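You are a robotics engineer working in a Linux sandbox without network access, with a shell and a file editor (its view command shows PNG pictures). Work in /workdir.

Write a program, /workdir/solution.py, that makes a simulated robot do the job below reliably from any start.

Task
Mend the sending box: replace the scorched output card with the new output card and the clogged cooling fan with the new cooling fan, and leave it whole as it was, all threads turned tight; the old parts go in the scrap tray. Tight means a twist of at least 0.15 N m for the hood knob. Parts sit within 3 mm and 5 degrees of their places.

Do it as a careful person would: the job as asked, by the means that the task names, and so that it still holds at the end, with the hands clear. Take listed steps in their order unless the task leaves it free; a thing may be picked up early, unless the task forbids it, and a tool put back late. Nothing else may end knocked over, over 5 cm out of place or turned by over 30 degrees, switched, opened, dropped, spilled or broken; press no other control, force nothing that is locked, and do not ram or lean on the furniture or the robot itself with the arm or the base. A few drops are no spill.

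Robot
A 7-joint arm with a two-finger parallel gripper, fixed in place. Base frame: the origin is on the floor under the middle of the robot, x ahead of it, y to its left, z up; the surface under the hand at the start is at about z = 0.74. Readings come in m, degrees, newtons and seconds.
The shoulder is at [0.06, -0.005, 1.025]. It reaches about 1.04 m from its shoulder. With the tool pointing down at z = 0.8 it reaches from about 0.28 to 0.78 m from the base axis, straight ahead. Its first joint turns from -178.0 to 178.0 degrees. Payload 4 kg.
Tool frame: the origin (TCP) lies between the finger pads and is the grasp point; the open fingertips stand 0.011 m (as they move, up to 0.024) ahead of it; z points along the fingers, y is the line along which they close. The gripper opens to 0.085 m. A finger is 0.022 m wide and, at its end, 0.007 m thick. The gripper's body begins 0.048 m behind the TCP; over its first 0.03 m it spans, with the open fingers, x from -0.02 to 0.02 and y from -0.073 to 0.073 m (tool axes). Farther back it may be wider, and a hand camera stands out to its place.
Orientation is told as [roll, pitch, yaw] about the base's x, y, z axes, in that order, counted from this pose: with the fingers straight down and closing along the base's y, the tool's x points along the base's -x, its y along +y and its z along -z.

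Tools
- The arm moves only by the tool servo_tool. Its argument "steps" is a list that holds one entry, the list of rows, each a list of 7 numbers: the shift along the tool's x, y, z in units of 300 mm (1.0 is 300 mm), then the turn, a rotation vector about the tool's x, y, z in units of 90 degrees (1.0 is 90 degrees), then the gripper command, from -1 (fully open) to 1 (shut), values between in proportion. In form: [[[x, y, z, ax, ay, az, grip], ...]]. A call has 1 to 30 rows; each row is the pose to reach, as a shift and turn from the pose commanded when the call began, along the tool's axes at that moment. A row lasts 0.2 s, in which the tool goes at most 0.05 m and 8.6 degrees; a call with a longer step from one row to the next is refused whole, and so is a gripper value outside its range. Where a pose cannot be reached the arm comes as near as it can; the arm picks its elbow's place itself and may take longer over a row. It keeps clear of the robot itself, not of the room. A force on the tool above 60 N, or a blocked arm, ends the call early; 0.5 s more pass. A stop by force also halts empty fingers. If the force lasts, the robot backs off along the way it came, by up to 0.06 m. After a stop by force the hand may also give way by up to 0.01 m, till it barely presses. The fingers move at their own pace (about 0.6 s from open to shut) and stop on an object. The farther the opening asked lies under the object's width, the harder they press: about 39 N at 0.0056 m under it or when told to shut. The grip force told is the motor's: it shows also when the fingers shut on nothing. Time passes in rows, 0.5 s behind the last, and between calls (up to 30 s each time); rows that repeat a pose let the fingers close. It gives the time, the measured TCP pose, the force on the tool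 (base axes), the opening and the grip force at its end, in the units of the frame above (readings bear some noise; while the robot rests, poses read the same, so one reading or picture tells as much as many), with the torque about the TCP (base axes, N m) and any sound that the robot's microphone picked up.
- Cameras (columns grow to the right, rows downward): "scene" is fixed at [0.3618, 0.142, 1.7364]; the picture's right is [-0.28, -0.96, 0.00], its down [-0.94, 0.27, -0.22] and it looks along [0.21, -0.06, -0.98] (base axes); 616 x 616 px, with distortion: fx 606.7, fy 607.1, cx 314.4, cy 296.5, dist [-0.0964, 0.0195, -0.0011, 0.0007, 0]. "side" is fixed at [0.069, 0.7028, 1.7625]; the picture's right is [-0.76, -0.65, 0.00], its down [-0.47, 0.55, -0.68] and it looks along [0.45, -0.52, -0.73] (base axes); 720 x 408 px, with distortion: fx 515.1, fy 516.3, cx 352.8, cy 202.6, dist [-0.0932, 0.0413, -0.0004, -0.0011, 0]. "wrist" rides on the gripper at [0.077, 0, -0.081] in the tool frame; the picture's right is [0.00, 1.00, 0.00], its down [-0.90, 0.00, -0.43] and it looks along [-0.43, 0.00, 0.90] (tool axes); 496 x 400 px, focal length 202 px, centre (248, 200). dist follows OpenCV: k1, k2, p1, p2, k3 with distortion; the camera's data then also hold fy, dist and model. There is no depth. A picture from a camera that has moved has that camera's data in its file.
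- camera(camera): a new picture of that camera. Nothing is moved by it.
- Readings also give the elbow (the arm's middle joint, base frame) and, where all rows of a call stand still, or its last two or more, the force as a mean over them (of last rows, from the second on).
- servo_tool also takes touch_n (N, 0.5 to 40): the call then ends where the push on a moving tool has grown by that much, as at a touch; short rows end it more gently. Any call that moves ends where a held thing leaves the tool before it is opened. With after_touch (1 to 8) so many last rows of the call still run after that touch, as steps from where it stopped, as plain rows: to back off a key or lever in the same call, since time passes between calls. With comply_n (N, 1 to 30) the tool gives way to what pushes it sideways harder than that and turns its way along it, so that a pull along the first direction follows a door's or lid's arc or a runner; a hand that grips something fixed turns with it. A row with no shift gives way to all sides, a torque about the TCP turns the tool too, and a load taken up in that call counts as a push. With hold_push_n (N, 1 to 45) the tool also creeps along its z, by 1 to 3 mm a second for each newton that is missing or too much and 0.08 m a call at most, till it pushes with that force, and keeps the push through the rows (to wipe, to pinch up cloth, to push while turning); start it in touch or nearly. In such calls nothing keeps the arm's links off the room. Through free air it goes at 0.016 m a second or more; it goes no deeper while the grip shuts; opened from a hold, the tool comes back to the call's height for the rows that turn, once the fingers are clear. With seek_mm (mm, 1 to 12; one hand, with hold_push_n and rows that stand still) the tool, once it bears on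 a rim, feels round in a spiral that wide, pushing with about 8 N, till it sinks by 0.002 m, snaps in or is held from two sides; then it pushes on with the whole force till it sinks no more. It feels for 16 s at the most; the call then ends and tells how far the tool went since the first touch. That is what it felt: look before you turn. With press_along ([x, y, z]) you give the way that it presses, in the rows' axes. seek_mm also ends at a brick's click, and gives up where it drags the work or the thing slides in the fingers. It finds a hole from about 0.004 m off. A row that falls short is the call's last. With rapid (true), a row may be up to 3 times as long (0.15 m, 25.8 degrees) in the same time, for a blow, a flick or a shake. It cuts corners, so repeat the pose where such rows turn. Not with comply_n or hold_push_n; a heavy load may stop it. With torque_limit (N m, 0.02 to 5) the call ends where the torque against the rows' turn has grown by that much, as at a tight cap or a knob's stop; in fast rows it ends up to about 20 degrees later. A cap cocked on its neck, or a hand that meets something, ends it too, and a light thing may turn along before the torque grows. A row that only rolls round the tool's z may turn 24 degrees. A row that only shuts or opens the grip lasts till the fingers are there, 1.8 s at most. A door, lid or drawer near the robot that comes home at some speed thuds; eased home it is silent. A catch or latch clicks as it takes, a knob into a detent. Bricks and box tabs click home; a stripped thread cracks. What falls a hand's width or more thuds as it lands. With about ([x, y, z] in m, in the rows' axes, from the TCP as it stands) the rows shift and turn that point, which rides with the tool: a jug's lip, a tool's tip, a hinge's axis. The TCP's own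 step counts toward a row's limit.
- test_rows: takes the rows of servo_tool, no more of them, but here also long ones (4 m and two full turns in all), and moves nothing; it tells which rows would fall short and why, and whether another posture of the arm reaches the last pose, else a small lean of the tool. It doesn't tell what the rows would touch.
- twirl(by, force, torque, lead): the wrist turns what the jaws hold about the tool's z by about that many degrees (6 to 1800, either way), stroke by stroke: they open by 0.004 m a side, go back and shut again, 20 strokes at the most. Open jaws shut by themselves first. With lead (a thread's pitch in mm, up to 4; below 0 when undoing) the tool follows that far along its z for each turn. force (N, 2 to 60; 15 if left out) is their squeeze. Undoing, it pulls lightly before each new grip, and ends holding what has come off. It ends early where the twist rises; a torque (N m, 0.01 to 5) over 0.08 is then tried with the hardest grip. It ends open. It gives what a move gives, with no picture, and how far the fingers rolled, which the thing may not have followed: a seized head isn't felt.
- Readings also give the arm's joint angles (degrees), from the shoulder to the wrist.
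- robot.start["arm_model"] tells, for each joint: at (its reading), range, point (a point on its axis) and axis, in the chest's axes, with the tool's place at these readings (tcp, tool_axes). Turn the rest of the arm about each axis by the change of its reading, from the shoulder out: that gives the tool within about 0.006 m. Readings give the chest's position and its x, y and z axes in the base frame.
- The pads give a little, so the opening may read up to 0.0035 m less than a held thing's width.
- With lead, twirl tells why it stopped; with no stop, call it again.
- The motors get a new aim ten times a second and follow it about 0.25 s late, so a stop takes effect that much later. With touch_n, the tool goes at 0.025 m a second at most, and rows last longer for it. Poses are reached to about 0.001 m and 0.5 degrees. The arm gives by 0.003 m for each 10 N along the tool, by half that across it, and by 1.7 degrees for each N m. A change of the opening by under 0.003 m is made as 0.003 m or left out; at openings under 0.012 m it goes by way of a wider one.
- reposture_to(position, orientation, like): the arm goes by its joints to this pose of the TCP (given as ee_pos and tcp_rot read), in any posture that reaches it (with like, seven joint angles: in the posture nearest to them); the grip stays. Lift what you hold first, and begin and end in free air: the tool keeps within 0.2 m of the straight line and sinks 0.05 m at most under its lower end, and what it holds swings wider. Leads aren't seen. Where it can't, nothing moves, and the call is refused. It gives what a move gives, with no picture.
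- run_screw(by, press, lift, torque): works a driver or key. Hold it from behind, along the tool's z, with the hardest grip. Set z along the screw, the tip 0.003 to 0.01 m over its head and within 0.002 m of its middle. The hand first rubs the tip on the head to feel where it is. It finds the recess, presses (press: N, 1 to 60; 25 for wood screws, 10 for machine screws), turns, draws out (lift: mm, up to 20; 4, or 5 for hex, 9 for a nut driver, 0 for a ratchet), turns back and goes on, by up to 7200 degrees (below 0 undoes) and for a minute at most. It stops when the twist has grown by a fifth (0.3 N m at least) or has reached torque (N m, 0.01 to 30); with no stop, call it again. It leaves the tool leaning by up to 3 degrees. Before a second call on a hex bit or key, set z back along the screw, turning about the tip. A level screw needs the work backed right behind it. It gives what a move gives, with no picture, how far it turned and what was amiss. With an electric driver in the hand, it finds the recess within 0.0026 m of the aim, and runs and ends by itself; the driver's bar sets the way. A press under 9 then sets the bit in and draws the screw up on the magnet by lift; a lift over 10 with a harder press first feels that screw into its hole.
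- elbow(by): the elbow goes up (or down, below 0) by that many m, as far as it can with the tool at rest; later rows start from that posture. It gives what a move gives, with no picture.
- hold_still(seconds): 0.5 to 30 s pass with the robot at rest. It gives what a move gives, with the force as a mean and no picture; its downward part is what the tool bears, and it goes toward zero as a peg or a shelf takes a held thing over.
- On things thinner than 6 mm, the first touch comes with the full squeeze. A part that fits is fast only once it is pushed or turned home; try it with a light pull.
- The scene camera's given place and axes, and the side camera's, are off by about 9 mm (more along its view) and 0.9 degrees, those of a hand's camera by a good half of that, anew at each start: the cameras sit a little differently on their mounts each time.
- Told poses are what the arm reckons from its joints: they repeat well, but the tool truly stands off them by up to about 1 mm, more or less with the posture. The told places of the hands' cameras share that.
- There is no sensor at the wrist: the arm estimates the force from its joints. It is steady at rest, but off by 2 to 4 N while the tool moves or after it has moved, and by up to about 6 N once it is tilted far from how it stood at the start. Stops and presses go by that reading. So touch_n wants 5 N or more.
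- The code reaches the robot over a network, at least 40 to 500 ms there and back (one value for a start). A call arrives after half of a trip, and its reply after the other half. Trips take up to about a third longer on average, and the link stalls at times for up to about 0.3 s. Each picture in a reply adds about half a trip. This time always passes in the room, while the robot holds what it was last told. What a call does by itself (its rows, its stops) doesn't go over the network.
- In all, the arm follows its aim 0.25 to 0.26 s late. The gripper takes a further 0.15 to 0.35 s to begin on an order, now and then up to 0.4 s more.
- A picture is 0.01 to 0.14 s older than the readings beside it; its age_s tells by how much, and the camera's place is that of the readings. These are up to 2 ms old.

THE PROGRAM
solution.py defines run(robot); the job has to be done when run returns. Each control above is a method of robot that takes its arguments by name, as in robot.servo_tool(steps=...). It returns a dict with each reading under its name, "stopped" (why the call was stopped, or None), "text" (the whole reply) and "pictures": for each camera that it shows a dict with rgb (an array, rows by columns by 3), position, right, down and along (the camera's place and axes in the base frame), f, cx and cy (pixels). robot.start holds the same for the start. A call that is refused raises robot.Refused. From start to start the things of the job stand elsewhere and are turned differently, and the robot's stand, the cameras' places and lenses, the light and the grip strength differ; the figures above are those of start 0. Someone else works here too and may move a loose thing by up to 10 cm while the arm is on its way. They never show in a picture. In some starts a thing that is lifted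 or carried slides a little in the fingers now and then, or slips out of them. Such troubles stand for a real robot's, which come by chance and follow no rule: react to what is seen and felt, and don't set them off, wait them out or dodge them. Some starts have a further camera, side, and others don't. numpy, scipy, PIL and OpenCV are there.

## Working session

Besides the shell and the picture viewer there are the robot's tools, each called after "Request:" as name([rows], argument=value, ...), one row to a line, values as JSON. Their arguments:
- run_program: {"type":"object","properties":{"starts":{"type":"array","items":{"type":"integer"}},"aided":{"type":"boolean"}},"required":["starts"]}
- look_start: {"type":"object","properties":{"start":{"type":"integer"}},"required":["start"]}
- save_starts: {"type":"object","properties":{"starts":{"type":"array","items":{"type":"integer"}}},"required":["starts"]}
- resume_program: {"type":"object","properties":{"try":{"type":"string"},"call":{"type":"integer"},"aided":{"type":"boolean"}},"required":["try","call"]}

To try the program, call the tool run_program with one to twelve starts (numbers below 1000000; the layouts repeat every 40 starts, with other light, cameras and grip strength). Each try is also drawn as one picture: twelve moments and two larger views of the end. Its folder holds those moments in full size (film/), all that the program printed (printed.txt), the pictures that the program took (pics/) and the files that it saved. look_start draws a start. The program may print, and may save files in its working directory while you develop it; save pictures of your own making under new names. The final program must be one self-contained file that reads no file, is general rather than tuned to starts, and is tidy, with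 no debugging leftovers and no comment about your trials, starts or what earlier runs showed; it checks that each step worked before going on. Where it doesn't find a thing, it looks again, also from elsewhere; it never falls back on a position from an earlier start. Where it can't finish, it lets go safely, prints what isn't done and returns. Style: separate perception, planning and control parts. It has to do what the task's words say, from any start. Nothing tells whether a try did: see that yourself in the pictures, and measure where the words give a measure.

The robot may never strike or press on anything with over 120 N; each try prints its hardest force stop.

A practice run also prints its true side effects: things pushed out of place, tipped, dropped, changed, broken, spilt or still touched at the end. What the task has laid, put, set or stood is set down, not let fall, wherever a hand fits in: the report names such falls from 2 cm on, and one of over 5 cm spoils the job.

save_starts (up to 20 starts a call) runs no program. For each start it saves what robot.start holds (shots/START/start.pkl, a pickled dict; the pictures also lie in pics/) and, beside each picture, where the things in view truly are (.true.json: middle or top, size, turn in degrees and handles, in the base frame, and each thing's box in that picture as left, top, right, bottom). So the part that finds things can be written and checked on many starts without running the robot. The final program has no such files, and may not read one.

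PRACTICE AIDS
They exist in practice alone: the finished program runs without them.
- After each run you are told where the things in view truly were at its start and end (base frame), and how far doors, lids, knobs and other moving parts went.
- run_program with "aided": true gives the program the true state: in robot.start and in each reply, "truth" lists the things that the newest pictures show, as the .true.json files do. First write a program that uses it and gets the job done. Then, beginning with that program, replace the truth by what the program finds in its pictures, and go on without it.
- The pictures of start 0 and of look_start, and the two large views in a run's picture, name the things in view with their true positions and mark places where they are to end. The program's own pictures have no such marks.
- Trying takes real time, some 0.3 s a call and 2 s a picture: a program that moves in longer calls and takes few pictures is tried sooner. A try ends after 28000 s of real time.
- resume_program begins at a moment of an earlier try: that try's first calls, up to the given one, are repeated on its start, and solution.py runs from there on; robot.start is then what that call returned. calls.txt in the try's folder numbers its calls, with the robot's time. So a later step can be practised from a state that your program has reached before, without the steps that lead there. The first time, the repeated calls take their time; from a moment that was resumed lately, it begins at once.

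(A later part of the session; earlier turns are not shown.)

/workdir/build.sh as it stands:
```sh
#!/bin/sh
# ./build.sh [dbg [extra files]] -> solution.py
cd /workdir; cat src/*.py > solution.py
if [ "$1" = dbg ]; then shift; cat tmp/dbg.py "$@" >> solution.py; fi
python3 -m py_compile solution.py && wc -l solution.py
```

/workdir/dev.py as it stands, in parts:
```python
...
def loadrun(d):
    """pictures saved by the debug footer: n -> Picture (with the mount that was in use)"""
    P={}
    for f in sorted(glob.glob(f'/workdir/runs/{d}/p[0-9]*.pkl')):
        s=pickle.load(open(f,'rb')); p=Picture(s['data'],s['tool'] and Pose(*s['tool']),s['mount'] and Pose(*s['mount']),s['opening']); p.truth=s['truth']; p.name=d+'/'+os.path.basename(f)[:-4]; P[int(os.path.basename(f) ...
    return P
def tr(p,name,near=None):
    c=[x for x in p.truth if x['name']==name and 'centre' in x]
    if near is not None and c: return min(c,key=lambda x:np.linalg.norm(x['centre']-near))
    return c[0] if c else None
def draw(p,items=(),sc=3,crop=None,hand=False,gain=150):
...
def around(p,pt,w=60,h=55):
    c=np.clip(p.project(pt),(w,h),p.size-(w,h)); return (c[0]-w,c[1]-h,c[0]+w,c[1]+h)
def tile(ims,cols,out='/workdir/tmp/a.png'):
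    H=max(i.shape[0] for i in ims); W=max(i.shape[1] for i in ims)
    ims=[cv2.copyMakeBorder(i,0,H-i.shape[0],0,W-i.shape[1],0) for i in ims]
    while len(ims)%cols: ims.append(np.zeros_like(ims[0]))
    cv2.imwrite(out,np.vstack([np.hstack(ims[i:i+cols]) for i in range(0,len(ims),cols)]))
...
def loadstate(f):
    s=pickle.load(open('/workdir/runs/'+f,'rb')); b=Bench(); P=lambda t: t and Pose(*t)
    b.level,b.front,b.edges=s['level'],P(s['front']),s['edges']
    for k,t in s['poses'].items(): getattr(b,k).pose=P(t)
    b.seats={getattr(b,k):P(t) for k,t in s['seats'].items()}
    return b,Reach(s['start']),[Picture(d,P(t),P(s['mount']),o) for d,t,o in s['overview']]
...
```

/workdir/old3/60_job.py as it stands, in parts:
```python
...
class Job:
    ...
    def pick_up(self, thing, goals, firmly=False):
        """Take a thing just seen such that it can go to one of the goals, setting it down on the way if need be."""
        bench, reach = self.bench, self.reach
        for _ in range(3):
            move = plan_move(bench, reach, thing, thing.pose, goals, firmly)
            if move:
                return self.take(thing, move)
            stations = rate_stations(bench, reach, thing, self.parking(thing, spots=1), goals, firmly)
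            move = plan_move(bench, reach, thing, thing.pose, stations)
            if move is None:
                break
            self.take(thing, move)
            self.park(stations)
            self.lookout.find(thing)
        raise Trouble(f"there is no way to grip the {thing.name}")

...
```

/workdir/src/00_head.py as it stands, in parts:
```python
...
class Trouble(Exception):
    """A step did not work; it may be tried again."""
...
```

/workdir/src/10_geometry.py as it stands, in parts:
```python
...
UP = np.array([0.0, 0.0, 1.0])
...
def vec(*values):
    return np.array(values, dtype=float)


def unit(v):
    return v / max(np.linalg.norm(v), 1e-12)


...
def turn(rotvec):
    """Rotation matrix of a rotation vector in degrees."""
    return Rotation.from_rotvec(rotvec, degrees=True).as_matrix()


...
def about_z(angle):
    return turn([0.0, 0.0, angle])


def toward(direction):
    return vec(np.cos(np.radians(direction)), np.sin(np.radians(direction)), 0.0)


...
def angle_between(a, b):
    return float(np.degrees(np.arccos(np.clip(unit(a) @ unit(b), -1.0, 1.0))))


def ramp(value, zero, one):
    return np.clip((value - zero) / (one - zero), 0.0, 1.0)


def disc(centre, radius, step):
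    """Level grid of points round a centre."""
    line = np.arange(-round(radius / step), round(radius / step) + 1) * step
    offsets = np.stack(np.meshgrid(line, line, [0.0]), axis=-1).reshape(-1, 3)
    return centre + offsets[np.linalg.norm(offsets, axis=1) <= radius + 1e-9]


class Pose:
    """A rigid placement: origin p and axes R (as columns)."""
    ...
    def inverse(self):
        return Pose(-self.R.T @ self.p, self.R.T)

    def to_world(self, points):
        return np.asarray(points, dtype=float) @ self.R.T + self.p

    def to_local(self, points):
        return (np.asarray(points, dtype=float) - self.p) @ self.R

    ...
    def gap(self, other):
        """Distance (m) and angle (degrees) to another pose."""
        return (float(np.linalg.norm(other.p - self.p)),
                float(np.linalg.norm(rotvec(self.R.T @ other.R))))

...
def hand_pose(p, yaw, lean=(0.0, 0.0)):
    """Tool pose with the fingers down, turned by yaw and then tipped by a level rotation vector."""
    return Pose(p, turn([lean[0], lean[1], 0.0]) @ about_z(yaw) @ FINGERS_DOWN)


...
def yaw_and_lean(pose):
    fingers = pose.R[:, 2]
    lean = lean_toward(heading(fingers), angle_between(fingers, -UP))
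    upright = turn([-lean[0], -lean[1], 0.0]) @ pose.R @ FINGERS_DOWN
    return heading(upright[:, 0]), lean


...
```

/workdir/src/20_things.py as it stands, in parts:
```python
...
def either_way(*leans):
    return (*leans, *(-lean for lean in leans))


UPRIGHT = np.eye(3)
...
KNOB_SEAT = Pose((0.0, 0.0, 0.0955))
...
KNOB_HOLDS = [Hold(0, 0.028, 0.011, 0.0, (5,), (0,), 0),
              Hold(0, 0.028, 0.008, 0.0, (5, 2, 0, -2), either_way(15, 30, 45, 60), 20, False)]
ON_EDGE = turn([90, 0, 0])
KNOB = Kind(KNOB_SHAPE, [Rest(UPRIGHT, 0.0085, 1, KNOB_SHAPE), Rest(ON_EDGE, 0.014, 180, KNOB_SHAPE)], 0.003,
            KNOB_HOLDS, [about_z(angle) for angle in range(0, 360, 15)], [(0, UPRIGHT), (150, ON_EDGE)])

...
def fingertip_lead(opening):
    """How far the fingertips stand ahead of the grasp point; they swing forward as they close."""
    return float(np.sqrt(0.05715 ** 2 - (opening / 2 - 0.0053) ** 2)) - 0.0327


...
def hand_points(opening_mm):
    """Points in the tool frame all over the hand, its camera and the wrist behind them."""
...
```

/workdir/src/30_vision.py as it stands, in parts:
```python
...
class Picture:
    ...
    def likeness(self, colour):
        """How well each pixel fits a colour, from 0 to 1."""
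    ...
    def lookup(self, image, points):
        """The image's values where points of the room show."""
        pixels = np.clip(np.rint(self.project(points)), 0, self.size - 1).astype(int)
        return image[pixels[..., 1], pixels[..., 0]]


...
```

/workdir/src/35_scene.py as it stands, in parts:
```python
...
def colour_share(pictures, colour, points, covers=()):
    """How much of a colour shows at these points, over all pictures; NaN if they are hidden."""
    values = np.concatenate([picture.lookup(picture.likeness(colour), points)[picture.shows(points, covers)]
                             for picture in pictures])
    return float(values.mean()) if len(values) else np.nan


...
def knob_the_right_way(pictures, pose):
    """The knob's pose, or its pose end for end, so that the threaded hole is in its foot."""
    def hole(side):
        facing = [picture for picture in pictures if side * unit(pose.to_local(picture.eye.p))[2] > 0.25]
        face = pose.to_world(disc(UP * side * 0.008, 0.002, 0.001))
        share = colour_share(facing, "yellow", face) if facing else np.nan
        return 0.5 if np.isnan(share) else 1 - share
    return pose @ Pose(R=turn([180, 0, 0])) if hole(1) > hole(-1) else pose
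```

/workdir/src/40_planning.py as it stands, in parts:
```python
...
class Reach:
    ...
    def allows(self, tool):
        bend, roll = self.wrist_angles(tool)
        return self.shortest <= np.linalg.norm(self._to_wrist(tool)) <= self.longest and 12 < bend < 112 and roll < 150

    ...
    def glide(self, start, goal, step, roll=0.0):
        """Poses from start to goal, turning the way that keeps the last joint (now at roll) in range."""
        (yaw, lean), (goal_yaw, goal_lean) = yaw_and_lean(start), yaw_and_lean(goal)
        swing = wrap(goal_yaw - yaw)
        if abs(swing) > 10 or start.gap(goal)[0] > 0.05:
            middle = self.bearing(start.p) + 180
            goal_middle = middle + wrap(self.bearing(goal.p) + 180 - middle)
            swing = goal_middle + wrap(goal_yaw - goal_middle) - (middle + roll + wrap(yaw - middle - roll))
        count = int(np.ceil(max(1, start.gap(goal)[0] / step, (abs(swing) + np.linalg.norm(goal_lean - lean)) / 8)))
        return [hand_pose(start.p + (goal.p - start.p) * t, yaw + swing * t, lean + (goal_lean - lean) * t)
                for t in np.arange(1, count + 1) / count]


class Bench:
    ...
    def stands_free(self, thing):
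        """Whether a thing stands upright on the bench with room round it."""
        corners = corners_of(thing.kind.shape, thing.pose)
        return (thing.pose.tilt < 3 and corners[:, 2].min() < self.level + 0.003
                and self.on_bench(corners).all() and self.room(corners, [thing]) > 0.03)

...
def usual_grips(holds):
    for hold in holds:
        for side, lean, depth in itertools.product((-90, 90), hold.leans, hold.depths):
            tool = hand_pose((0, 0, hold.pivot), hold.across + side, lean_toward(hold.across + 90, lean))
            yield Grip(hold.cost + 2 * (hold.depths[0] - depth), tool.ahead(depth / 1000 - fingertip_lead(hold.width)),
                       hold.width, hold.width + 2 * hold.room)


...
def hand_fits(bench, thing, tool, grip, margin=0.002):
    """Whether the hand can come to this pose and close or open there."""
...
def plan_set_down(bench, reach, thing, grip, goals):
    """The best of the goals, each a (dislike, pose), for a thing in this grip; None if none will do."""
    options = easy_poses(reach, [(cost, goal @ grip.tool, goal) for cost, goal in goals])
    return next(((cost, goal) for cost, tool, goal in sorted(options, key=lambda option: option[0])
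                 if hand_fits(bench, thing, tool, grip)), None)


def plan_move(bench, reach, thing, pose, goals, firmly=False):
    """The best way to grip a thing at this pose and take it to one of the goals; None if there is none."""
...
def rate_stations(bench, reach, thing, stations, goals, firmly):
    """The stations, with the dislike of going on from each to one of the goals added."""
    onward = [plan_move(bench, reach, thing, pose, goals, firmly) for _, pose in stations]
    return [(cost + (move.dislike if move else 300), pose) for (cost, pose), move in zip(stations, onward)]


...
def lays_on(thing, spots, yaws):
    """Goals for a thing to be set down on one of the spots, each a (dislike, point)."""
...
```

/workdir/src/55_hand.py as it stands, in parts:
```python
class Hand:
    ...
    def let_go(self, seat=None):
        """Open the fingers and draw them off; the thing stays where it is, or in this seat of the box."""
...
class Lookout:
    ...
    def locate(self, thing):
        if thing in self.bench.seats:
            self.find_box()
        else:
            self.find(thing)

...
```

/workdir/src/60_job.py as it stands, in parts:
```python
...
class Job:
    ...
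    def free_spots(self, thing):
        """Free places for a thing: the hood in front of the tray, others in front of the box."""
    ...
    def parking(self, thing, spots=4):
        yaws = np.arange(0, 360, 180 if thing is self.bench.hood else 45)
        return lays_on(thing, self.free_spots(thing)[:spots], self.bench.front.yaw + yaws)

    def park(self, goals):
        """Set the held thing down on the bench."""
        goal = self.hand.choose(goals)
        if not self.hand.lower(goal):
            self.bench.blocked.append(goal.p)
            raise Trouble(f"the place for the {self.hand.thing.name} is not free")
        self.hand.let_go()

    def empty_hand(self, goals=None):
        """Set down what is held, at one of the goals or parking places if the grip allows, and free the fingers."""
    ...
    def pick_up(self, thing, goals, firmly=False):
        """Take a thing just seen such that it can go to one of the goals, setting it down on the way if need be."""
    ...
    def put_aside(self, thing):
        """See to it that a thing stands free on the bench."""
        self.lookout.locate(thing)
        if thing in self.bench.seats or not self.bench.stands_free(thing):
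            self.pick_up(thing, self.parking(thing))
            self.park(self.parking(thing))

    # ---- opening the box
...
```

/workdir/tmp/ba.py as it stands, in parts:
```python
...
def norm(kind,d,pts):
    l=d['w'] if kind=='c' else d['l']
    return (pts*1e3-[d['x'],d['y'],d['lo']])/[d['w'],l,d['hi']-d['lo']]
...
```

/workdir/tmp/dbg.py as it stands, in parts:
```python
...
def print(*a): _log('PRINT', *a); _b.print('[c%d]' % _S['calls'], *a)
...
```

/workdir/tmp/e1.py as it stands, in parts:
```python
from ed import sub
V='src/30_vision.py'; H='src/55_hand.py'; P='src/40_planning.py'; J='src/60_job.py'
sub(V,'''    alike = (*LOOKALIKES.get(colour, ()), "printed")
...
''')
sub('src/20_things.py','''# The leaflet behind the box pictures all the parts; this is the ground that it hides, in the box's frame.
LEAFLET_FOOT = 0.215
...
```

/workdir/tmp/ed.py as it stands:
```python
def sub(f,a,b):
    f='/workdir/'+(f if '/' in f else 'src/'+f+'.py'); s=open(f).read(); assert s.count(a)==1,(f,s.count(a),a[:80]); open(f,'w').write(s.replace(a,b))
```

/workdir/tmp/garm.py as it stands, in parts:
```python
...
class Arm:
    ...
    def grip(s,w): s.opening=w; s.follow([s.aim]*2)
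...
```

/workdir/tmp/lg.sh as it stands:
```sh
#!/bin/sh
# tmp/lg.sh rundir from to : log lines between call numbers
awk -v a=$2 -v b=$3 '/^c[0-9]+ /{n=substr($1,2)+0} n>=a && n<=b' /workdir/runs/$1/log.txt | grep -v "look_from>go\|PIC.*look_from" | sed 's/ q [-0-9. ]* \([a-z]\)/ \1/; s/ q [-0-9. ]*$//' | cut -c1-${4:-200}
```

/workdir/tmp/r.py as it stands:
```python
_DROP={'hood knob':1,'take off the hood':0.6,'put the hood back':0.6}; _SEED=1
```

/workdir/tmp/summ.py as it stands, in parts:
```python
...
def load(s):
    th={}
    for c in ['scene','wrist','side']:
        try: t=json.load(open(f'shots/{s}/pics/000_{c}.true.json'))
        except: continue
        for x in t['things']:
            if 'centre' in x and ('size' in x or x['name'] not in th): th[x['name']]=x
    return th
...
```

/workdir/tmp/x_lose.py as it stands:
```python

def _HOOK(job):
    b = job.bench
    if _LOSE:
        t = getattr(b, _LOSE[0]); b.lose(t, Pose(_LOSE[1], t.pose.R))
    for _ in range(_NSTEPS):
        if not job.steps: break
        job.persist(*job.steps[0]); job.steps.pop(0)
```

View /workdir/runs/034_start71/film.png

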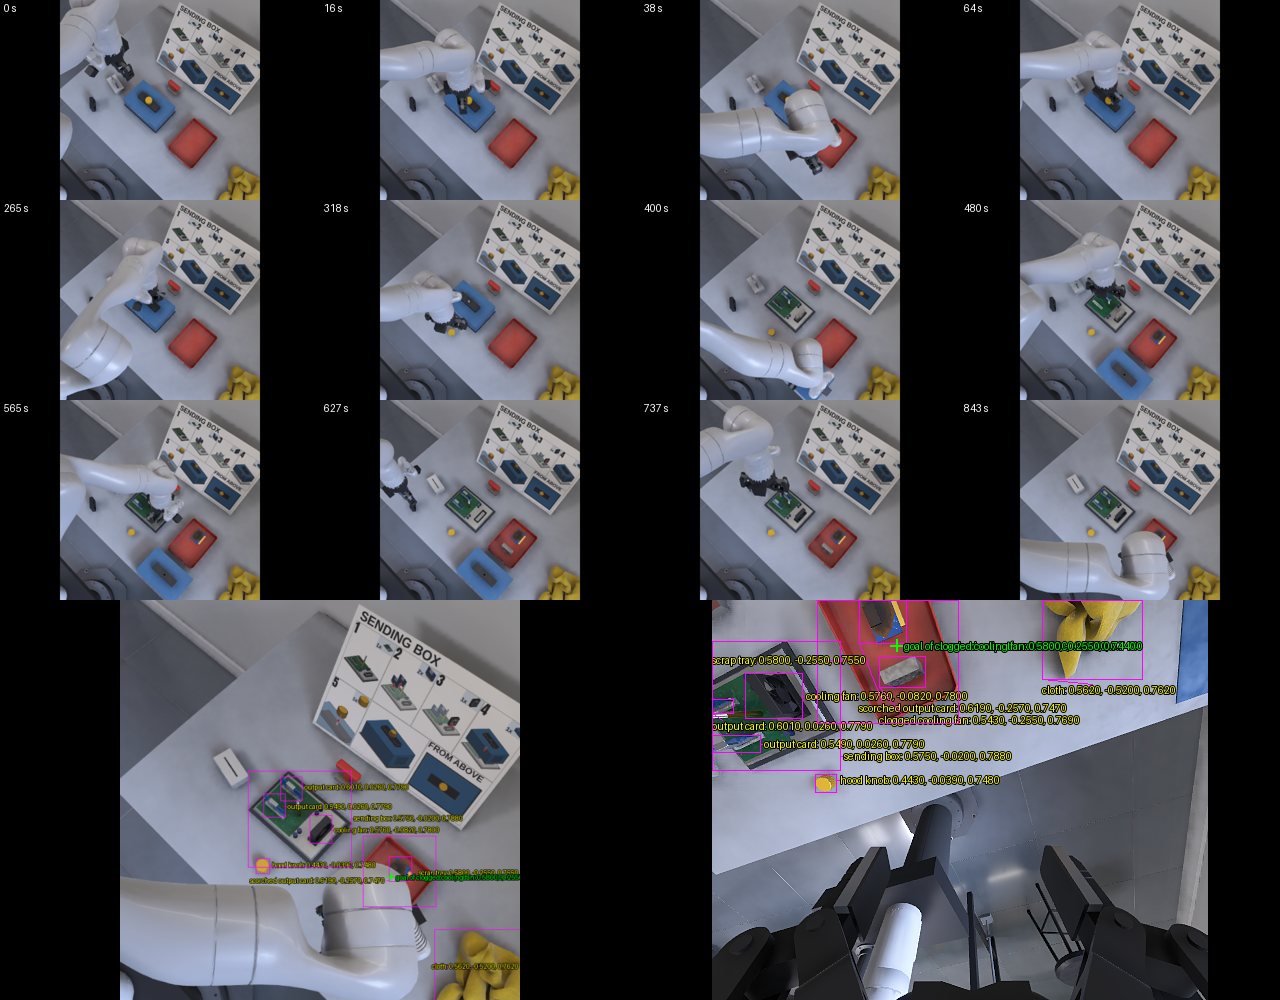

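```bash
cd /workdir && cat > tmp/t.py <<'E'
exec(open('/workdir/dev.py').read())
import re
ims=[]
for d,ns in (('034_start41',(84,85,91,92,93,94,98,99)),):
    P=loadrun(d)
    for n in ns:
        p=P[n]; t=tr(p,'hood knob'); p.name=f"{n} t{t['tilt']}"
        ims.append(draw(p,[],5,around(p,vec(*t['centre']),24,24),gain=170))
rows=[]
for d in sorted(glob.glob('/workdir/runs/034_start*')):
    seen=[]
    for f in sorted(glob.glob(d+'/p[0-9]*.pkl')):
        s=pickle.load(open(f,'rb')); t=[t for t in s['truth'] or [] if t['name']=='hood knob' and 'centre' in t]
        if t and t[0]['centre'][2]<.83 and (not seen or seen[-1][1:]!=(t[0]['centre'],t[0].get('tilt'))): seen.append((f[-7:-4],t[0]['centre'],t[0].get('tilt')))
    print(d[-7:],seen)
tile(ims,4)
E
./py tmp/t.py
```

```text
start41 [('013', [0.497, 0.007, 0.748], 0), ('087', [0.537, 0.018, 0.748], 180), ('098', [0.495, 0.01, 0.748], 180), ('103', [0.496, 0.01, 0.749], 180), ('108', [0.495, 0.01, 0.748], 180), ('113', [0.496, 0.01, 0.749], 180), ('118', [0.495, 0.011, 0.748], 180)]
start49 [('013', [0.582, 0.024, 0.821], 0), ('024', [0.495, 0.01, 0.748], 0)]
start67 [('013', [0.543, 0.067, 0.748], 0), ('024', [0.495, 0.06, 0.748], 0), ('091', [0.516, 0.063, 0.748], 0)]
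start71 [('013', [0.446, -0.039, 0.748], 0), ('064', [0.443, -0.039, 0.748], 0)]
start73 [('013', [0.551, 0.061, 0.748], 0), ('077', [0.551, 0.06, 0.748], 0)]
start75 [('013', [0.681, -0.076, 0.821], 0), ('024', [0.595, -0.089, 0.748], 0), ('088', [0.595, -0.09, 0.748], 0)]
```

View /workdir/tmp/a.png

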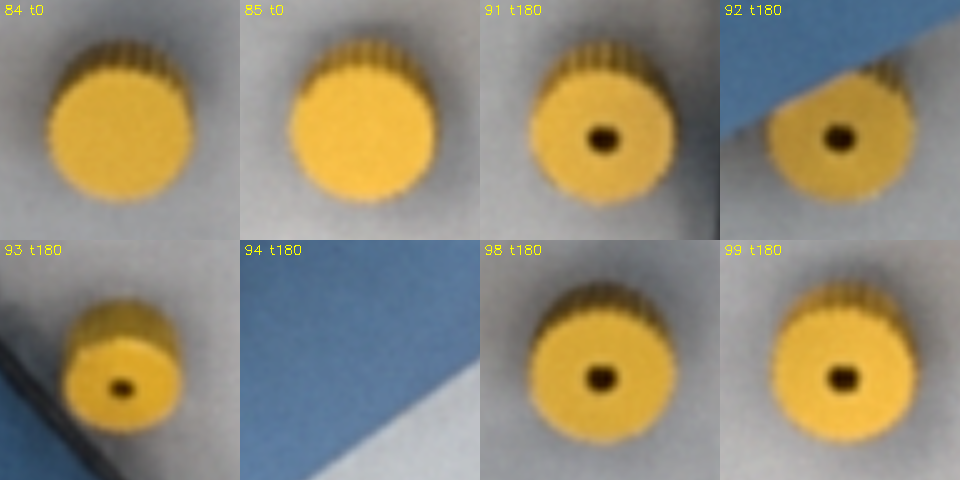

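```bash
cd /workdir && cat > tmp/e.py <<'E'
exec(open('/workdir/tmp/ed.py').read())
sub('35_scene','''    def hole(side):
        facing = [picture for picture in pictures if side * unit(pose.to_local(picture.eye.p))[2] > 0.25]
        face = pose.to_world(disc(UP * side * 0.008, 0.002, 0.001))
        share = colour_share(facing, "yellow", face) if facing else np.nan
        return 0.5 if np.isnan(share) else 1 - share
''','''    def hole(side):
        """How much darker the middle of a face is than the rest; halfway if no picture shows that face."""
        middle = pose.to_world(disc(UP * side * 0.008, 0.003, 0.001))
        ring = pose.to_world([UP * side * 0.008 + 0.008 * toward(angle) for angle in range(0, 360, 45)])
        levels = [(picture, picture.likeness("level")) for picture in pictures
                  if side * unit(pose.to_local(picture.eye.p))[2] > 0.25 and colour_share([picture], "yellow", ring) > 0.8]
        return np.median([np.median(picture.lookup(level, ring)) - picture.lookup(level, middle).min()
                          for picture, level in levels] or 0.3)
''')
sub('40_planning','''        count = int(np.ceil(max(1, start.gap(goal)[0] / step, (abs(swing) + np.linalg.norm(goal_lean - lean)) / 8)))
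        return [hand_pose(start.p + (goal.p - start.p) * t, yaw + swing * t, lean + (goal_lean - lean) * t)
                for t in np.arange(1, count + 1) / count]
''','''        dip = ramp(abs(swing), 60, 120)     # a long swing is made with the fingers nearly straight down
        tipping = np.linalg.norm(goal_lean - lean) + dip * np.pi * np.linalg.norm([lean, goal_lean], axis=1).max()
        count = int(np.ceil(max(1, start.gap(goal)[0] / step, (abs(swing) + tipping) / 8)))
        return [hand_pose(start.p + (goal.p - start.p) * t, yaw + swing * t,
                          (lean + (goal_lean - lean) * t) * (1 - dip * np.sin(np.pi * t)))
                for t in np.arange(1, count + 1) / count]
''')
E
python3 tmp/e.py; cat > tmp/t.py <<'E'
exec(open('/workdir/dev.py').read())
for d,groups in (('034_start41',((84,85),(91,92),(87,88,89,90),(91,92,93,94,95,96),(98,99))),('034_start49',((17,18),)),('034_start67',((17,18),)),('034_start73',((17,18),))):
    P=loadrun(d)
    for g in groups:
        ps=[P[n] for n in g]; t=tr(ps[0],'hood knob'); pose=Pose(t['centre'])
        print(d,g,t['tilt'],knob_the_right_way(ps,pose).tilt)
E
./py tmp/t.py; ls runs/034_start41/state*; echo "_RESUME='/workdir/runs/034_start41/'+'$(ls runs/034_start41 | grep state | sort -t c -k2 -n | tail -1)'; _LOSE=('knob',(.561,.019,.854)); _NSTEPS=1" > tmp/r.py; cat tmp/r.py; ./build.sh dbg tmp/r.py tmp/x_lose.py
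```

```text
034_start41 (84, 85) 0 0.0
034_start41 (91, 92) 180 180.0
034_start41 (87, 88, 89, 90) 180 180.0
034_start41 (91, 92, 93, 94, 95, 96) 180 180.0
034_start41 (98, 99) 180 180.0
034_start49 (17, 18) 0 0.0
034_start67 (17, 18) 0 0.0
034_start73 (17, 18) 0 0.0
runs/034_start41/state_c103.pkl
runs/034_start41/state_c107.pkl
runs/034_start41/state_c128.pkl
runs/034_start41/state_c13.pkl
runs/034_start41/state_c159.pkl
runs/034_start41/state_c180.pkl
runs/034_start41/state_c19.pkl
runs/034_start41/state_c204.pkl
runs/034_start41/state_c262.pkl
runs/034_start41/state_c56.pkl
_RESUME='/workdir/runs/034_start41/'+'state_c262.pkl'; _LOSE=('knob',(.561,.019,.854)); _NSTEPS=1
2129 solution.py
```

Request:
resume_program(try="034_start41", call=278, aided=true)

```text
start 41: the program ran to its end; ended at 1856 s after 380 calls; force stops 0; side effects: none; picture: runs/035_start41/film.png
truly, at the start (base frame, m): cooling fan middle [0.74, 0.087, 0.765], turned 163.0 degrees; sending box hood middle [0.625, 0.03, 0.787], turned -90.0 degrees; output card middle [0.708, 0.222, 0.766], turned -108.0 degrees; hood knob middle [0.625, 0.03, 0.835], turned -90.0 degrees; scrap tray top [0.63, -0.205, 0.744], turned -90.0 degrees; sending box middle [0.625, 0.03, 0.788], turned -90.0 degrees
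truly, at the end (base frame, m): cooling fan middle [0.624, -0.032, 0.78], turned 91.0 degrees; sending box hood middle [0.624, 0.03, 0.787], turned -89.0 degrees; output card middle [0.598, 0.076, 0.779], turned -89.0 degrees; hood knob middle [0.495, 0.01, 0.748], turned 81.0 degrees; scorched output card middle [0.669, -0.206, 0.747], turned 180.0 degrees; clogged cooling fan middle [0.593, -0.205, 0.769], turned 0.0 degrees; scrap tray top [0.63, -0.205, 0.744], turned -90.0 degrees; sending box middle [0.624, 0.03, 0.788], turned -89.0 degrees; module puller middle [0.76, 0.01, 0.772], turned 180.0 degrees; scrap tray middle [0.63, -0.205, 0.755], turned -90.0 degrees; spares holder middle [0.708, 0.222, 0.751], turned -107.0 degrees
[c73] screw the hood knob on tight: the held thing slipped out of the fingers
[c156] screw the hood knob on tight: there is no way to grip the hood knob
[c198] screw the hood knob on tight: the held thing slipped out of the fingers
[c223] screw the hood knob on tight: the hood knob or something near it is no longer where it was
[c315] screw the hood knob on tight: there is no way to grip the hood knob
[c379] screw the hood knob on tight: there is no way to grip the hood knob
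[c379] Giving up: could not screw the hood knob on tight. Not done: screw the hood knob on tight.
```

```bash
cd /workdir; tmp/lg.sh 035_start41 20 160 170 | grep -v "close_in\|genexpr\|PIC\|let_go\|measure_box\|lift" | sed 's/fit_knob>fetch>pick_up>//'; ./py - <<'E'
import pickle,glob
seen=[]
for f in sorted(glob.glob('/workdir/runs/035_start41/p[0-9]*.pkl')):
    s=pickle.load(open(f,'rb')); t=[t for t in s['truth'] or [] if t['name']=='hood knob' and 'centre' in t]
    if t and (not seen or seen[-1][1:]!=(t[0]['centre'],t[0].get('tilt'))): seen.append((f[-7:-4],t[0]['centre'],t[0].get('tilt')))
print(seen)
E
```

```text
    search KNOB [537.5  18.3 747.5] y0.4 t0.0 score 0.87 supp 0.77 1.3s
    search_tumbled KNOB [537.7  18.2 747.4] y4.2 t5.4 score 0.87 supp 0.78 17.0s
    plan_move hood knob None 0.0s
    plan_move hood knob None 0.0s
    plan_rescue hood knob w 27/41 dislike 18 yaw -172 lean [ 1.37 -9.91] 3.6s
c21 t901 _job_work>_HOOK>take>reach_for>go [0.5258, 0.017, 0.8123] [-0.1, 10.1, -172.0] F [0.0, 1.1, 1.3] w 0.0413 0.1
c26 t907 _job_work>_HOOK>take>close_on>close_on>set_opening [0.5338, 0.0173, 0.7673] [-0.1, 10.1, -172.0] F [-0.4, -0.3, 0.3] w 0.0277 44.9
c28 t914 _job_work>_HOOK>empty_hand>lower_as_held>go [0.4952, 0.0101, 0.8045] [0.0, 0.0, -172.0] F [0.0, -0.7, -1.1] w 0.0273 44.7
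c29 t918 _job_work>_HOOK>empty_hand>lower_as_held>feel [0.4954, 0.0105, 0.7697] [0.0, 0.0, -172.0] F [0.4, -0.5, 1.5] w 0.0273 44.6 stopped in row 
    search KNOB [494.5  10.5 747. ] y0.5 t0.0 score 0.99 supp 0.71 0.4s
    plan_move hood knob None 0.0s
    plan_move hood knob None 0.0s
    plan_rescue hood knob w 27/41 dislike 14 yaw -172 lean [0. 0.] 3.6s
c36 t939 _job_work>_HOOK>take>reach_for>go [0.4945, 0.0104, 0.8113] [-0.1, -0.1, -172.0] F [0.4, -0.9, -1.1] w 0.0417 0.1
c41 t945 _job_work>_HOOK>take>close_on>close_on>set_opening [0.4949, 0.0102, 0.7655] [-0.1, -0.1, -172.1] F [0.8, -0.2, 1.4] w 0.0273 44.2
c43 t951 _job_work>_HOOK>empty_hand>lower_as_held>go [0.496, 0.0099, 0.8009] [-0.1, -0.1, -172.1] F [0.5, -0.2, 0.1] w 0.0273 44.9
c44 t956 _job_work>_HOOK>empty_hand>lower_as_held>feel [0.4957, 0.01, 0.7653] [-0.2, -0.1, -172.0] F [0.6, -1.0, 0.4] w 0.0273 45.2 stopped in row 
    search KNOB [495.3  10.2 747.1] y-1.0 t0.0 score 0.99 supp 0.64 0.4s
    plan_move hood knob None 0.0s
    plan_move hood knob None 0.0s
    plan_rescue hood knob w 27/41 dislike 14 yaw -174 lean [0. 0.] 3.5s
c51 t976 _job_work>_HOOK>take>reach_for>go [0.4957, 0.0102, 0.811] [0.0, 0.0, -173.3] F [-0.8, 1.2, 0.8] w 0.0413 0.1
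c56 t982 _job_work>_HOOK>take>close_on>close_on>set_opening [0.4951, 0.0101, 0.7657] [0.1, 0.0, -173.3] F [0.1, -0.5, 1.3] w 0.0273 44.9
c58 t989 _job_work>_HOOK>empty_hand>lower_as_held>go [0.4954, 0.0101, 0.8008] [0.0, 0.0, -173.3] F [-1.0, -0.9, 0.6] w 0.0273 44.6
c59 t993 _job_work>_HOOK>empty_hand>lower_as_held>feel [0.4954, 0.0104, 0.7656] [0.1, 0.0, -173.3] F [-0.4, -0.6, 0.5] w 0.0273 45.0 stopped in row
    search KNOB [495.6  10.6 747. ] y0.6 t0.0 score 0.99 supp 0.62 0.4s
    plan_move hood knob None 0.0s
    plan_move hood knob None 0.0s
    plan_rescue hood knob w 27/41 dislike 14 yaw -172 lean [0. 0.] 4.6s
c66 t1015 _job_work>_HOOK>take>reach_for>go [0.4956, 0.0111, 0.811] [-0.1, -0.1, -172.1] F [-1.2, -0.8, 0.6] w 0.0421 0.1
c71 t1021 _job_work>_HOOK>take>close_on>close_on>set_opening [0.4957, 0.0106, 0.7656] [-0.1, -0.1, -171.7] F [-0.7, -0.5, 0.1] w 0.0273 45.1
c73 t1026 _job_work>_HOOK>empty_hand>lower_as_held>go [0.4957, 0.0107, 0.8532] [-0.1, -0.1, -171.7] F [-0.7, -0.8, -2.1] w 0.0 30.5 stopped in row 
PRINT screw the hood knob on tight: the held thing slipped out of the fingers
    search KNOB [499.4  12.4 746.6] y-0.8 t0.0 score 1.00 supp 0.64 0.6s
    search_tumbled KNOB [500.   12.9 746.6] y-56.1 t11.7 score 0.97 supp 0.71 7.4s
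    search KNOB [499.1  12.4 747.1] y-2.3 t0.0 score 0.99 supp 0.70 0.3s
    search KNOB [499.2  12.4 747. ] y0.4 t0.0 score 0.99 supp 0.66 1.4s
    search_tumbled KNOB [498.9  12.4 746.9] y-21.7 t4.5 score 0.99 supp 0.66 20.7s
    plan_move hood knob None 0.0s
    plan_move hood knob None 0.0s
    plan_rescue hood knob w 27/41 dislike 14 yaw -172 lean [0. 0.] 3.7s
c97 t1111 _job_work>_HOOK>take>reach_for>go [0.4985, 0.0125, 0.8112] [0.2, -0.1, -172.2] F [0.9, -0.3, -1.3] w 0.0421 0.0
c102 t1117 _job_work>_HOOK>take>close_on>close_on>set_opening [0.4991, 0.0129, 0.7654] [0.0, 0.0, -171.8] F [0.7, 0.7, -0.7] w 0.0269 44.7
c104 t1124 _job_work>_HOOK>empty_hand>lower_as_held>go [0.4957, 0.0097, 0.8009] [0.0, 0.0, -171.8] F [0.6, 0.3, -0.1] w 0.0269 44.9
c105 t1128 _job_work>_HOOK>empty_hand>lower_as_held>feel [0.4955, 0.0099, 0.7652] [0.0, -0.1, -171.8] F [1.2, -0.1, -0.4] w 0.0269 45.7 stopped in 
    search KNOB [495.7  10.  746.9] y0.9 t0.0 score 1.00 supp 0.66 0.3s
    plan_move hood knob None 0.0s
    plan_move hood knob None 0.0s
    plan_rescue hood knob w 27/41 dislike 14 yaw -172 lean [0. 0.] 3.8s
c112 t1149 _job_work>_HOOK>take>reach_for>go [0.4956, 0.0103, 0.8113] [-0.1, 0.1, -171.4] F [-1.3, 0.3, 0.7] w 0.0417 0.0
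c117 t1155 _job_work>_HOOK>take>close_on>close_on>set_opening [0.4955, 0.0101, 0.7652] [-0.1, 0.2, -171.4] F [0.7, -1.5, 0.6] w 0.0269 44.2
c119 t1161 _job_work>_HOOK>empty_hand>lower_as_held>go [0.4956, 0.0095, 0.8011] [-0.1, 0.2, -171.4] F [-0.1, 0.2, 0.9] w 0.0269 45.4
c120 t1166 _job_work>_HOOK>empty_hand>lower_as_held>feel [0.4957, 0.0095, 0.7651] [-0.1, 0.1, -171.4] F [-0.2, -2.3, 2.1] w 0.0269 45.2 stopped in 
    search KNOB [496.1  10.  746.8] y-1.5 t0.0 score 0.99 supp 0.75 0.3s
    plan_move hood knob None 0.0s
    plan_move hood knob None 0.0s
    plan_rescue hood knob w 27/41 dislike 14 yaw -174 lean [0. 0.] 3.7s
c127 t1186 _job_work>_HOOK>take>reach_for>go [0.4958, 0.0101, 0.8114] [0.0, -0.2, -174.1] F [0.1, -0.3, 1.2] w 0.0421 0.0
c132 t1192 _job_work>_HOOK>take>close_on>close_on>set_opening [0.4961, 0.0102, 0.7651] [0.0, -0.1, -174.1] F [1.6, -0.1, 0.0] w 0.0273 44.9
c134 t1198 _job_work>_HOOK>empty_hand>lower_as_held>go [0.4956, 0.0102, 0.8009] [0.0, -0.2, -174.1] F [-0.3, -1.5, -0.1] w 0.0273 45.4
c135 t1203 _job_work>_HOOK>empty_hand>lower_as_held>feel [0.4953, 0.0101, 0.7651] [0.0, -0.2, -174.1] F [-0.4, -0.8, 1.0] w 0.0273 44.6 stopped in 
    search KNOB [496.3   9.8 746.7] y1.0 t0.0 score 0.99 supp 0.77 0.3s
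    plan_move hood knob None 0.0s
    plan_move hood knob None 0.0s
    plan_rescue hood knob w 27/41 dislike 14 yaw -172 lean [-0. -0.] 3.7s
c142 t1224 _job_work>_HOOK>take>reach_for>go [0.496, 0.0099, 0.8111] [-0.2, -0.1, -171.3] F [-0.4, 1.2, -0.3] w 0.0417 0.0
c147 t1230 _job_work>_HOOK>take>close_on>close_on>set_opening [0.4962, 0.0102, 0.7648] [-0.2, -0.1, -171.3] F [1.4, 0.1, 0.3] w 0.0269 45.7
c149 t1236 _job_work>_HOOK>empty_hand>lower_as_held>go [0.495, 0.0102, 0.801] [0.1, 0.1, -171.3] F [0.5, -0.2, -1.7] w 0.0269 44.5
c150 t1241 _job_work>_HOOK>empty_hand>lower_as_held>feel [0.4955, 0.0095, 0.7649] [0.1, 0.1, -171.3] F [0.6, -1.0, 1.1] w 0.0269 44.2 stopped in ro
    search KNOB [495.6   9.7 747.2] y1.1 t0.0 score 0.98 supp 0.66 0.3s
PRINT screw the hood knob on tight: there is no way to grip the hood knob
    search KNOB [495.5   9.8 746.9] y0.9 t0.0 score 0.99 supp 0.70 0.3s
    plan_move hood knob None 0.0s
    plan_move hood knob None 0.0s
    plan_rescue hood knob w 27/41 dislike 14 yaw -172 lean [0. 0.] 3.5s
[('001', [0.537, 0.018, 0.748], 180), ('012', [0.494, 0.011, 0.748], 180), ('015', [0.495, 0.01, 0.748], 180), ('018', [0.495, 0.011, 0.748], 180), ('021', [0.499, 0.012, 0.748], 180), ('032', [0.495, 0.01, 0.749], 180), ('038', [0.496, 0.01, 0.748], 180), ('041', [0.495, 0.01, 0.749], 180), ('046', [0.495, 0.01, 0.748], 180), ('049', [0.495, 0.01, 0.749], 180), ('052', [0.496, 0.011, 0.748], 180), ('062', [0.427, 0.076, 0.749], 180), ('063', [0.426, 0.078, 0.748], 180), ('080', [0.496, 0.01, 0.748], 180), ('083', [0.495, 0.01, 0.748], 180), ('086', [0.495, 0.01, 0.749], 180), ('094', [0.495, 0.01, 0.748], 180), ('097', [0.495, 0.01, 0.749], 180), ('100', [0.496, 0.01, 0.748], 180), ('103', [0.495, 0.01, 0.748], 180)]
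```

```bash
cd /workdir && cat > tmp/e.py <<'E'
exec(open('/workdir/tmp/ed.py').read())
sub('20_things','either_way(15, 30, 45, 60), 20, False)]','either_way(15, 30, 45, 60, 120, 135, 150, 165), 20, False)]')
E
python3 tmp/e.py; cat > tmp/t.py <<'E'
exec(open('/workdir/dev.py').read())
b,reach,survey=loadstate('034_start41/state_c262.pkl')
k=b.knob
goals=[(0,b.box.pose@KNOB_SEAT@Pose(R=t)) for t in KNOB.turns[::3]]
for pose in (Pose((.495,.01,b.level+.0075),turn([180,0,0])),Pose((.537,.018,b.level+.0075),turn([180,0,0])),*[Pose((.495,.01,b.level+.014),about_z(a)@ON_EDGE) for a in (0,45,90,135,180,270)]):
    k.pose=pose; t=time.time()
    spots=free_spots(b,reach,k,survey,b.front.to_world((-.13,-.02,0)))[:1]
    st=rate_stations(b,reach,k,lays_on(k,spots,b.front.yaw+np.arange(0,360,45)),goals,True)
    m=plan_move(b,reach,k,pose,st)
    if m:
        g=plan_set_down(b,reach,k,m.grip,st)
        print(m.dislike,yaw_and_lean(m.pose@m.grip.tool),'->',g[1].tilt,yaw_and_lean(g[1]@m.grip.tool),m.grip.tool.inverse().p,time.time()-t)
    else: print(None)
E
./py tmp/t.py;  ./build.sh dbg tmp/r.py tmp/x_lose.py
```

```text
None
None
500.784709039586 (90.0, array([30.,  0.])) -> 89.99999999999999 (0.14580747115826526, array([  0.076, -30.   ])) [ 0.    -0.     0.019] 2.189774513244629
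500.5521050585655 (-44.99999999999998, array([-21.213, -21.213])) -> 89.99999999999999 (0.145807471158264, array([  0.076, -30.   ])) [-0.    -0.     0.019] 1.8841571807861328
500.0073273900823 (4.448415444300621e-15, array([ -0., -30.])) -> 89.99999999999999 (0.145807471158264, array([  0.076, -30.   ])) [-0.    -0.     0.019] 1.5765573978424072
500.4856168968335 (45.00000000000001, array([ 21.213, -21.213])) -> 89.99999999999999 (0.145807471158264, array([  0.076, -30.   ])) [-0.    -0.     0.019] 1.9127287864685059
500.7847090395861 (90.00000000000001, array([30., -0.])) -> 89.99999999999999 (0.145807471158264, array([  0.076, -30.   ])) [-0.    -0.     0.019] 2.176466941833496
500.00732739008237 (-2.2876143597473874e-14, array([ -0., -30.])) -> 89.99999999999999 (0.14580747115826526, array([  0.076, -30.   ])) [ 0.    -0.     0.019] 1.580115556716919
2129 solution.py
```

```bash
cd /workdir && cat > tmp/t.py <<'E'
exec(open('/workdir/dev.py').read())
b,reach,survey=loadstate('034_start41/state_c262.pkl')
k=b.knob; k.pose=pose=Pose((.495,.01,b.level+.0085))
for g in usual_grips(KNOB.holds[1:]):
    tool=pose@g.tool; lean=angle_between(tool.R[:,2],-UP)
    if 25<lean<62 and tool.R[1,2]>0:
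        pts=tool.to_world(hand_points(28)); i=pts[:,2].argmin()
        print(round(lean),g.dislike,reach.allows(tool),hand_fits(b,k,tool,g),round((pts[i,2]-b.level)*1e3,1),hand_points(28)[i]*1e3,fingertip_lead(.028))
E
./py tmp/t.py
```

```text
30 20 True False -1.3 [-11.    -22.     23.784] 0.02378391363919466
30 26 True True 1.3 [-11.    -22.     23.784] 0.02378391363919466
30 30 True True 3.0 [-11.    -22.     23.784] 0.02378391363919466
30 34 True True 4.7 [-11.    -22.     23.784] 0.02378391363919466
45 20 False False -2.8 [-11.    -22.     23.784] 0.02378391363919466
45 26 False False -0.7 [-11.    -22.     23.784] 0.02378391363919466
45 30 False True 0.7 [-11.    -22.     23.784] 0.02378391363919466
45 34 False True 2.1 [-11.    -22.     23.784] 0.02378391363919466
60 20 False False -3.5 [-11.    -22.     23.784] 0.02378391363919466
60 26 False False -2.0 [-11.    -22.     23.784] 0.02378391363919466
60 30 False False -1.0 [-11.    -22.     23.784] 0.02378391363919466
60 34 False False -0.0 [-11.    -22.     23.784] 0.02378391363919466
30 20 True False -1.3 [ 11.    -22.     23.784] 0.02378391363919466
30 26 True True 1.3 [ 11.    -22.     23.784] 0.02378391363919466
30 30 True True 3.0 [ 11.    -22.     23.784] 0.02378391363919466
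30 34 True True 4.7 [ 11.    -22.     23.784] 0.02378391363919466
45 20 True False -3.0 [103. -35. -68.] 0.02378391363919466
45 26 True False -0.8 [103. -35. -68.] 0.02378391363919466
45 30 True True 0.6 [103. -35. -68.] 0.02378391363919466
45 34 True True 2.0 [103. -35. -68.] 0.02378391363919466
60 20 True False -37.3 [103. -35. -68.] 0.02378391363919466
60 26 True False -35.8 [103. -35. -68.] 0.02378391363919466
60 30 True False -34.8 [103. -35. -68.] 0.02378391363919466
60 34 True False -33.8 [103. -35. -68.] 0.02378391363919466
```

```bash
cd /workdir && cat > tmp/t.py <<'E'
exec(open('/workdir/dev.py').read())
b,reach,survey=loadstate('034_start41/state_c262.pkl')
k=b.knob; k.pose=pose=Pose((.495,.01,b.level+.014),ON_EDGE)
goals=[(0,b.box.pose@KNOB_SEAT@Pose(R=t)) for t in KNOB.turns[::3]]
spots=free_spots(b,reach,k,survey,b.front.to_world((-.13,-.02,0)))[:1]
st=rate_stations(b,reach,k,lays_on(k,spots,b.front.yaw+np.arange(0,360,45)),goals,True)
print([(round(c),round(p.tilt),(p.p*1e3).round(1)) for c,p in st][::4])
for g in usual_grips(KNOB.holds[1:]):
    lean=angle_between(g.tool.R[:,2],-UP)
    if 40<lean<50 and g.dislike==34:
        ok=[(a,reach.allows(pose@Pose(R=s)@g.tool),hand_fits(b,k,pose@Pose(R=s)@g.tool,g)) for a,s in enumerate(KNOB.turns) if angle_between((pose@Pose(R=s)@g.tool).R[:,2],-UP)<62]
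        print(ok); print('   ',[(round(p.yaw),reach.allows(p@g.tool),hand_fits(b,k,p@g.tool,g)) for c,p in st if p.tilt<1])
E
./py tmp/t.py
```

```text
[(0, 0, array([495.6,   9.9, 747.6])), (0, 0, array([495.6,   9.9, 747.6])), (450, 90, array([495.6,   9.9, 752.9])), (450, 90, array([495.6,   9.9, 752.9]))]
[(9, True, False), (10, True, False), (11, True, False), (12, True, True), (13, True, False), (14, True, False), (15, True, False)]
    [(0, False, True), (45, False, False), (90, False, False), (135, False, False), (-180, False, False), (-135, False, True), (-90, np.False_, True), (-45, False, True)]
[(0, False, True), (1, False, True), (2, False, False), (3, True, False), (21, True, False), (22, True, False), (23, True, False)]
    [(0, True, False), (45, True, True), (90, np.False_, True), (135, True, True), (-180, True, True), (-135, True, False), (-90, True, False), (-45, True, False)]
[(9, True, False), (10, True, False), (11, True, False), (12, False, True), (13, False, True), (14, False, False), (15, True, False)]
    [(0, True, True), (45, True, False), (90, True, False), (135, True, False), (-180, True, False), (-135, True, True), (-90, np.False_, True), (-45, True, True)]
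[(0, True, True), (1, True, False), (2, True, False), (3, True, False), (21, True, False), (22, True, False), (23, True, False)]
    [(0, False, False), (45, False, True), (90, np.False_, True), (135, False, True), (-180, False, True), (-135, False, False), (-90, False, False), (-45, False, False)]
```

```bash
cd /workdir && cat > tmp/e.py <<'E'
exec(open('/workdir/tmp/ed.py').read())
sub('20_things','''ON_EDGE = turn([90, 0, 0])
''','''KNOB_LAYS = [(dislike, turn([tilt, 0, 0])) for dislike, tilt in ((0, 0), (40, 30), (50, 45), (400, 90), (420, 105))]
ON_EDGE = turn([90, 0, 0])
''')
sub('20_things','''[(0, UPRIGHT), (150, ON_EDGE)])''','''KNOB_LAYS)''')
sub('60_job','''        """Set the held thing down on the bench."""''','''        """Set the held thing down on the bench. Returns the goal that it took."""''')
sub('60_job','''            raise Trouble(f"the place for the {self.hand.thing.name} is not free")
        self.hand.let_go()
''','''            raise Trouble(f"the place for the {self.hand.thing.name} is not free")
        self.hand.let_go()
        return goal
''')
sub('60_job','''        self.lookout.locate(thing)
        if thing in self.bench.seats or not self.bench.stands_free(thing):
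            self.pick_up(thing, self.parking(thing))
            self.park(self.parking(thing))
''','''        for _ in range(3):
            self.lookout.locate(thing)
            if thing not in self.bench.seats and self.bench.stands_free(thing):
                return
            self.pick_up(thing, self.parking(thing))
            if self.park(self.parking(thing)).tilt < 3:
                return
        raise Trouble(f"the {thing.name} does not stand upright")
''')
E
python3 tmp/e.py; cat > tmp/t.py <<'E'
exec(open('/workdir/dev.py').read())
for st_ in ('034_start41/state_c262.pkl','034_start71/state_c19.pkl','034_start75/state_c19.pkl'):
  b,reach,survey=loadstate(st_)
  k=b.knob; P=b.front.to_world((-.13,-.02,0))
  goals=[(0,b.box.pose@KNOB_SEAT@Pose(R=t)) for t in KNOB.turns[::3]]
  for pose in (Pose(P+UP*.0075,turn([180,0,0])),Pose(P+(.042,0,.0075),turn([180,0,0])),*[Pose(P+UP*.014,about_z(a)@ON_EDGE) for a in (0,90,200,270)]):
    k.pose=pose; t=time.time()
    spots=free_spots(b,reach,k,survey,P)[:1]
    st=rate_stations(b,reach,k,lays_on(k,spots,b.front.yaw+np.arange(0,360,45)),goals,True)
    m=plan_move(b,reach,k,pose,st)
    if m:
        g=plan_set_down(b,reach,k,m.grip,st)
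        print(round(pose.tilt),round(m.dislike),yaw_and_lean(m.pose@m.grip.tool)[1].round(),'->',round(g[1].tilt),yaw_and_lean(g[1]@m.grip.tool)[1].round(),m.grip.tool.inverse().p[2].round(3),round(time.time()-t))
    else: print(None)
E
./py tmp/t.py;  ./build.sh dbg tmp/r.py tmp/x_lose.py
```

```text
180 790 [-29.  -8.] -> 105 [ 32. -32.] 0.024 6
180 794 [-22. -39.] -> 105 [30.  0.] 0.026 5
90 118 [45.  0.] -> 45 [ 0. -0.] 0.019 3
90 750 [ -0. -30.] -> 90 [  0. -30.] 0.019 2
90 83 [-47.  -4.] -> 0 [-32. -32.] 0.026 3
90 393 [ -0. -30.] -> 30 [30.  0.] 0.019 3
180 791 [-30.  -0.] -> 105 [ 32. -32.] 0.024 4
180 795 [ 23. -39.] -> 105 [-30.  -0.] 0.026 3
90 118 [45.  0.] -> 45 [0. 0.] 0.019 3
None
90 83 [-47.  -4.] -> 0 [ 32. -32.] 0.026 2
None
2135 solution.pyTraceback (most recent call last):
  File "/workdir/tmp/t.py", line 3, in <module>
    b,reach,survey=loadstate(st_)
                   ~~~~~~~~~^^^^^
  File "<string>", line 44, in loadstate
FileNotFoundError: [Errno 2] No such file or directory: '/workdir/runs/034_start75/state_c19.pkl'
```

Request:
resume_program(try="034_start41", call=278, aided=true)

```text
start 41: the program ran to its end; ended at 2044 s after 420 calls; force stops 0; side effects: none; picture: runs/036_start41/film.png
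truly, at the start (base frame, m): cooling fan middle [0.74, 0.087, 0.765], turned 163.0 degrees; sending box hood middle [0.625, 0.03, 0.787], turned -90.0 degrees; output card middle [0.708, 0.222, 0.766], turned -108.0 degrees; hood knob middle [0.625, 0.03, 0.835], turned -90.0 degrees; scrap tray top [0.63, -0.205, 0.744], turned -90.0 degrees; sending box middle [0.625, 0.03, 0.788], turned -90.0 degrees
truly, at the end (base frame, m): sending box hood middle [0.624, 0.03, 0.787], turned -89.0 degrees; hood knob middle [0.494, 0.01, 0.748], turned -128.0 degrees; scorched output card middle [0.669, -0.206, 0.747], turned 180.0 degrees; clogged cooling fan middle [0.593, -0.205, 0.769], turned 0.0 degrees; scrap tray top [0.63, -0.205, 0.744], turned -90.0 degrees; sending box middle [0.624, 0.03, 0.788], turned -89.0 degrees; module puller middle [0.76, 0.01, 0.772], turned 180.0 degrees; scrap tray middle [0.63, -0.205, 0.755], turned -90.0 degrees; spares holder middle [0.708, 0.222, 0.751], turned -107.0 degrees
[c80] screw the hood knob on tight: the held thing slipped out of the fingers
[c105] screw the hood knob on tight: the hood knob or something near it is no longer where it was
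[c206] screw the hood knob on tight: there is no way to grip the hood knob
[c279] screw the hood knob on tight: there is no way to grip the hood knob
[c350] screw the hood knob on tight: there is no way to grip the hood knob
[c419] screw the hood knob on tight: there is no way to grip the hood knob
[c419] Giving up: could not screw the hood knob on tight. Not done: screw the hood knob on tight.
```

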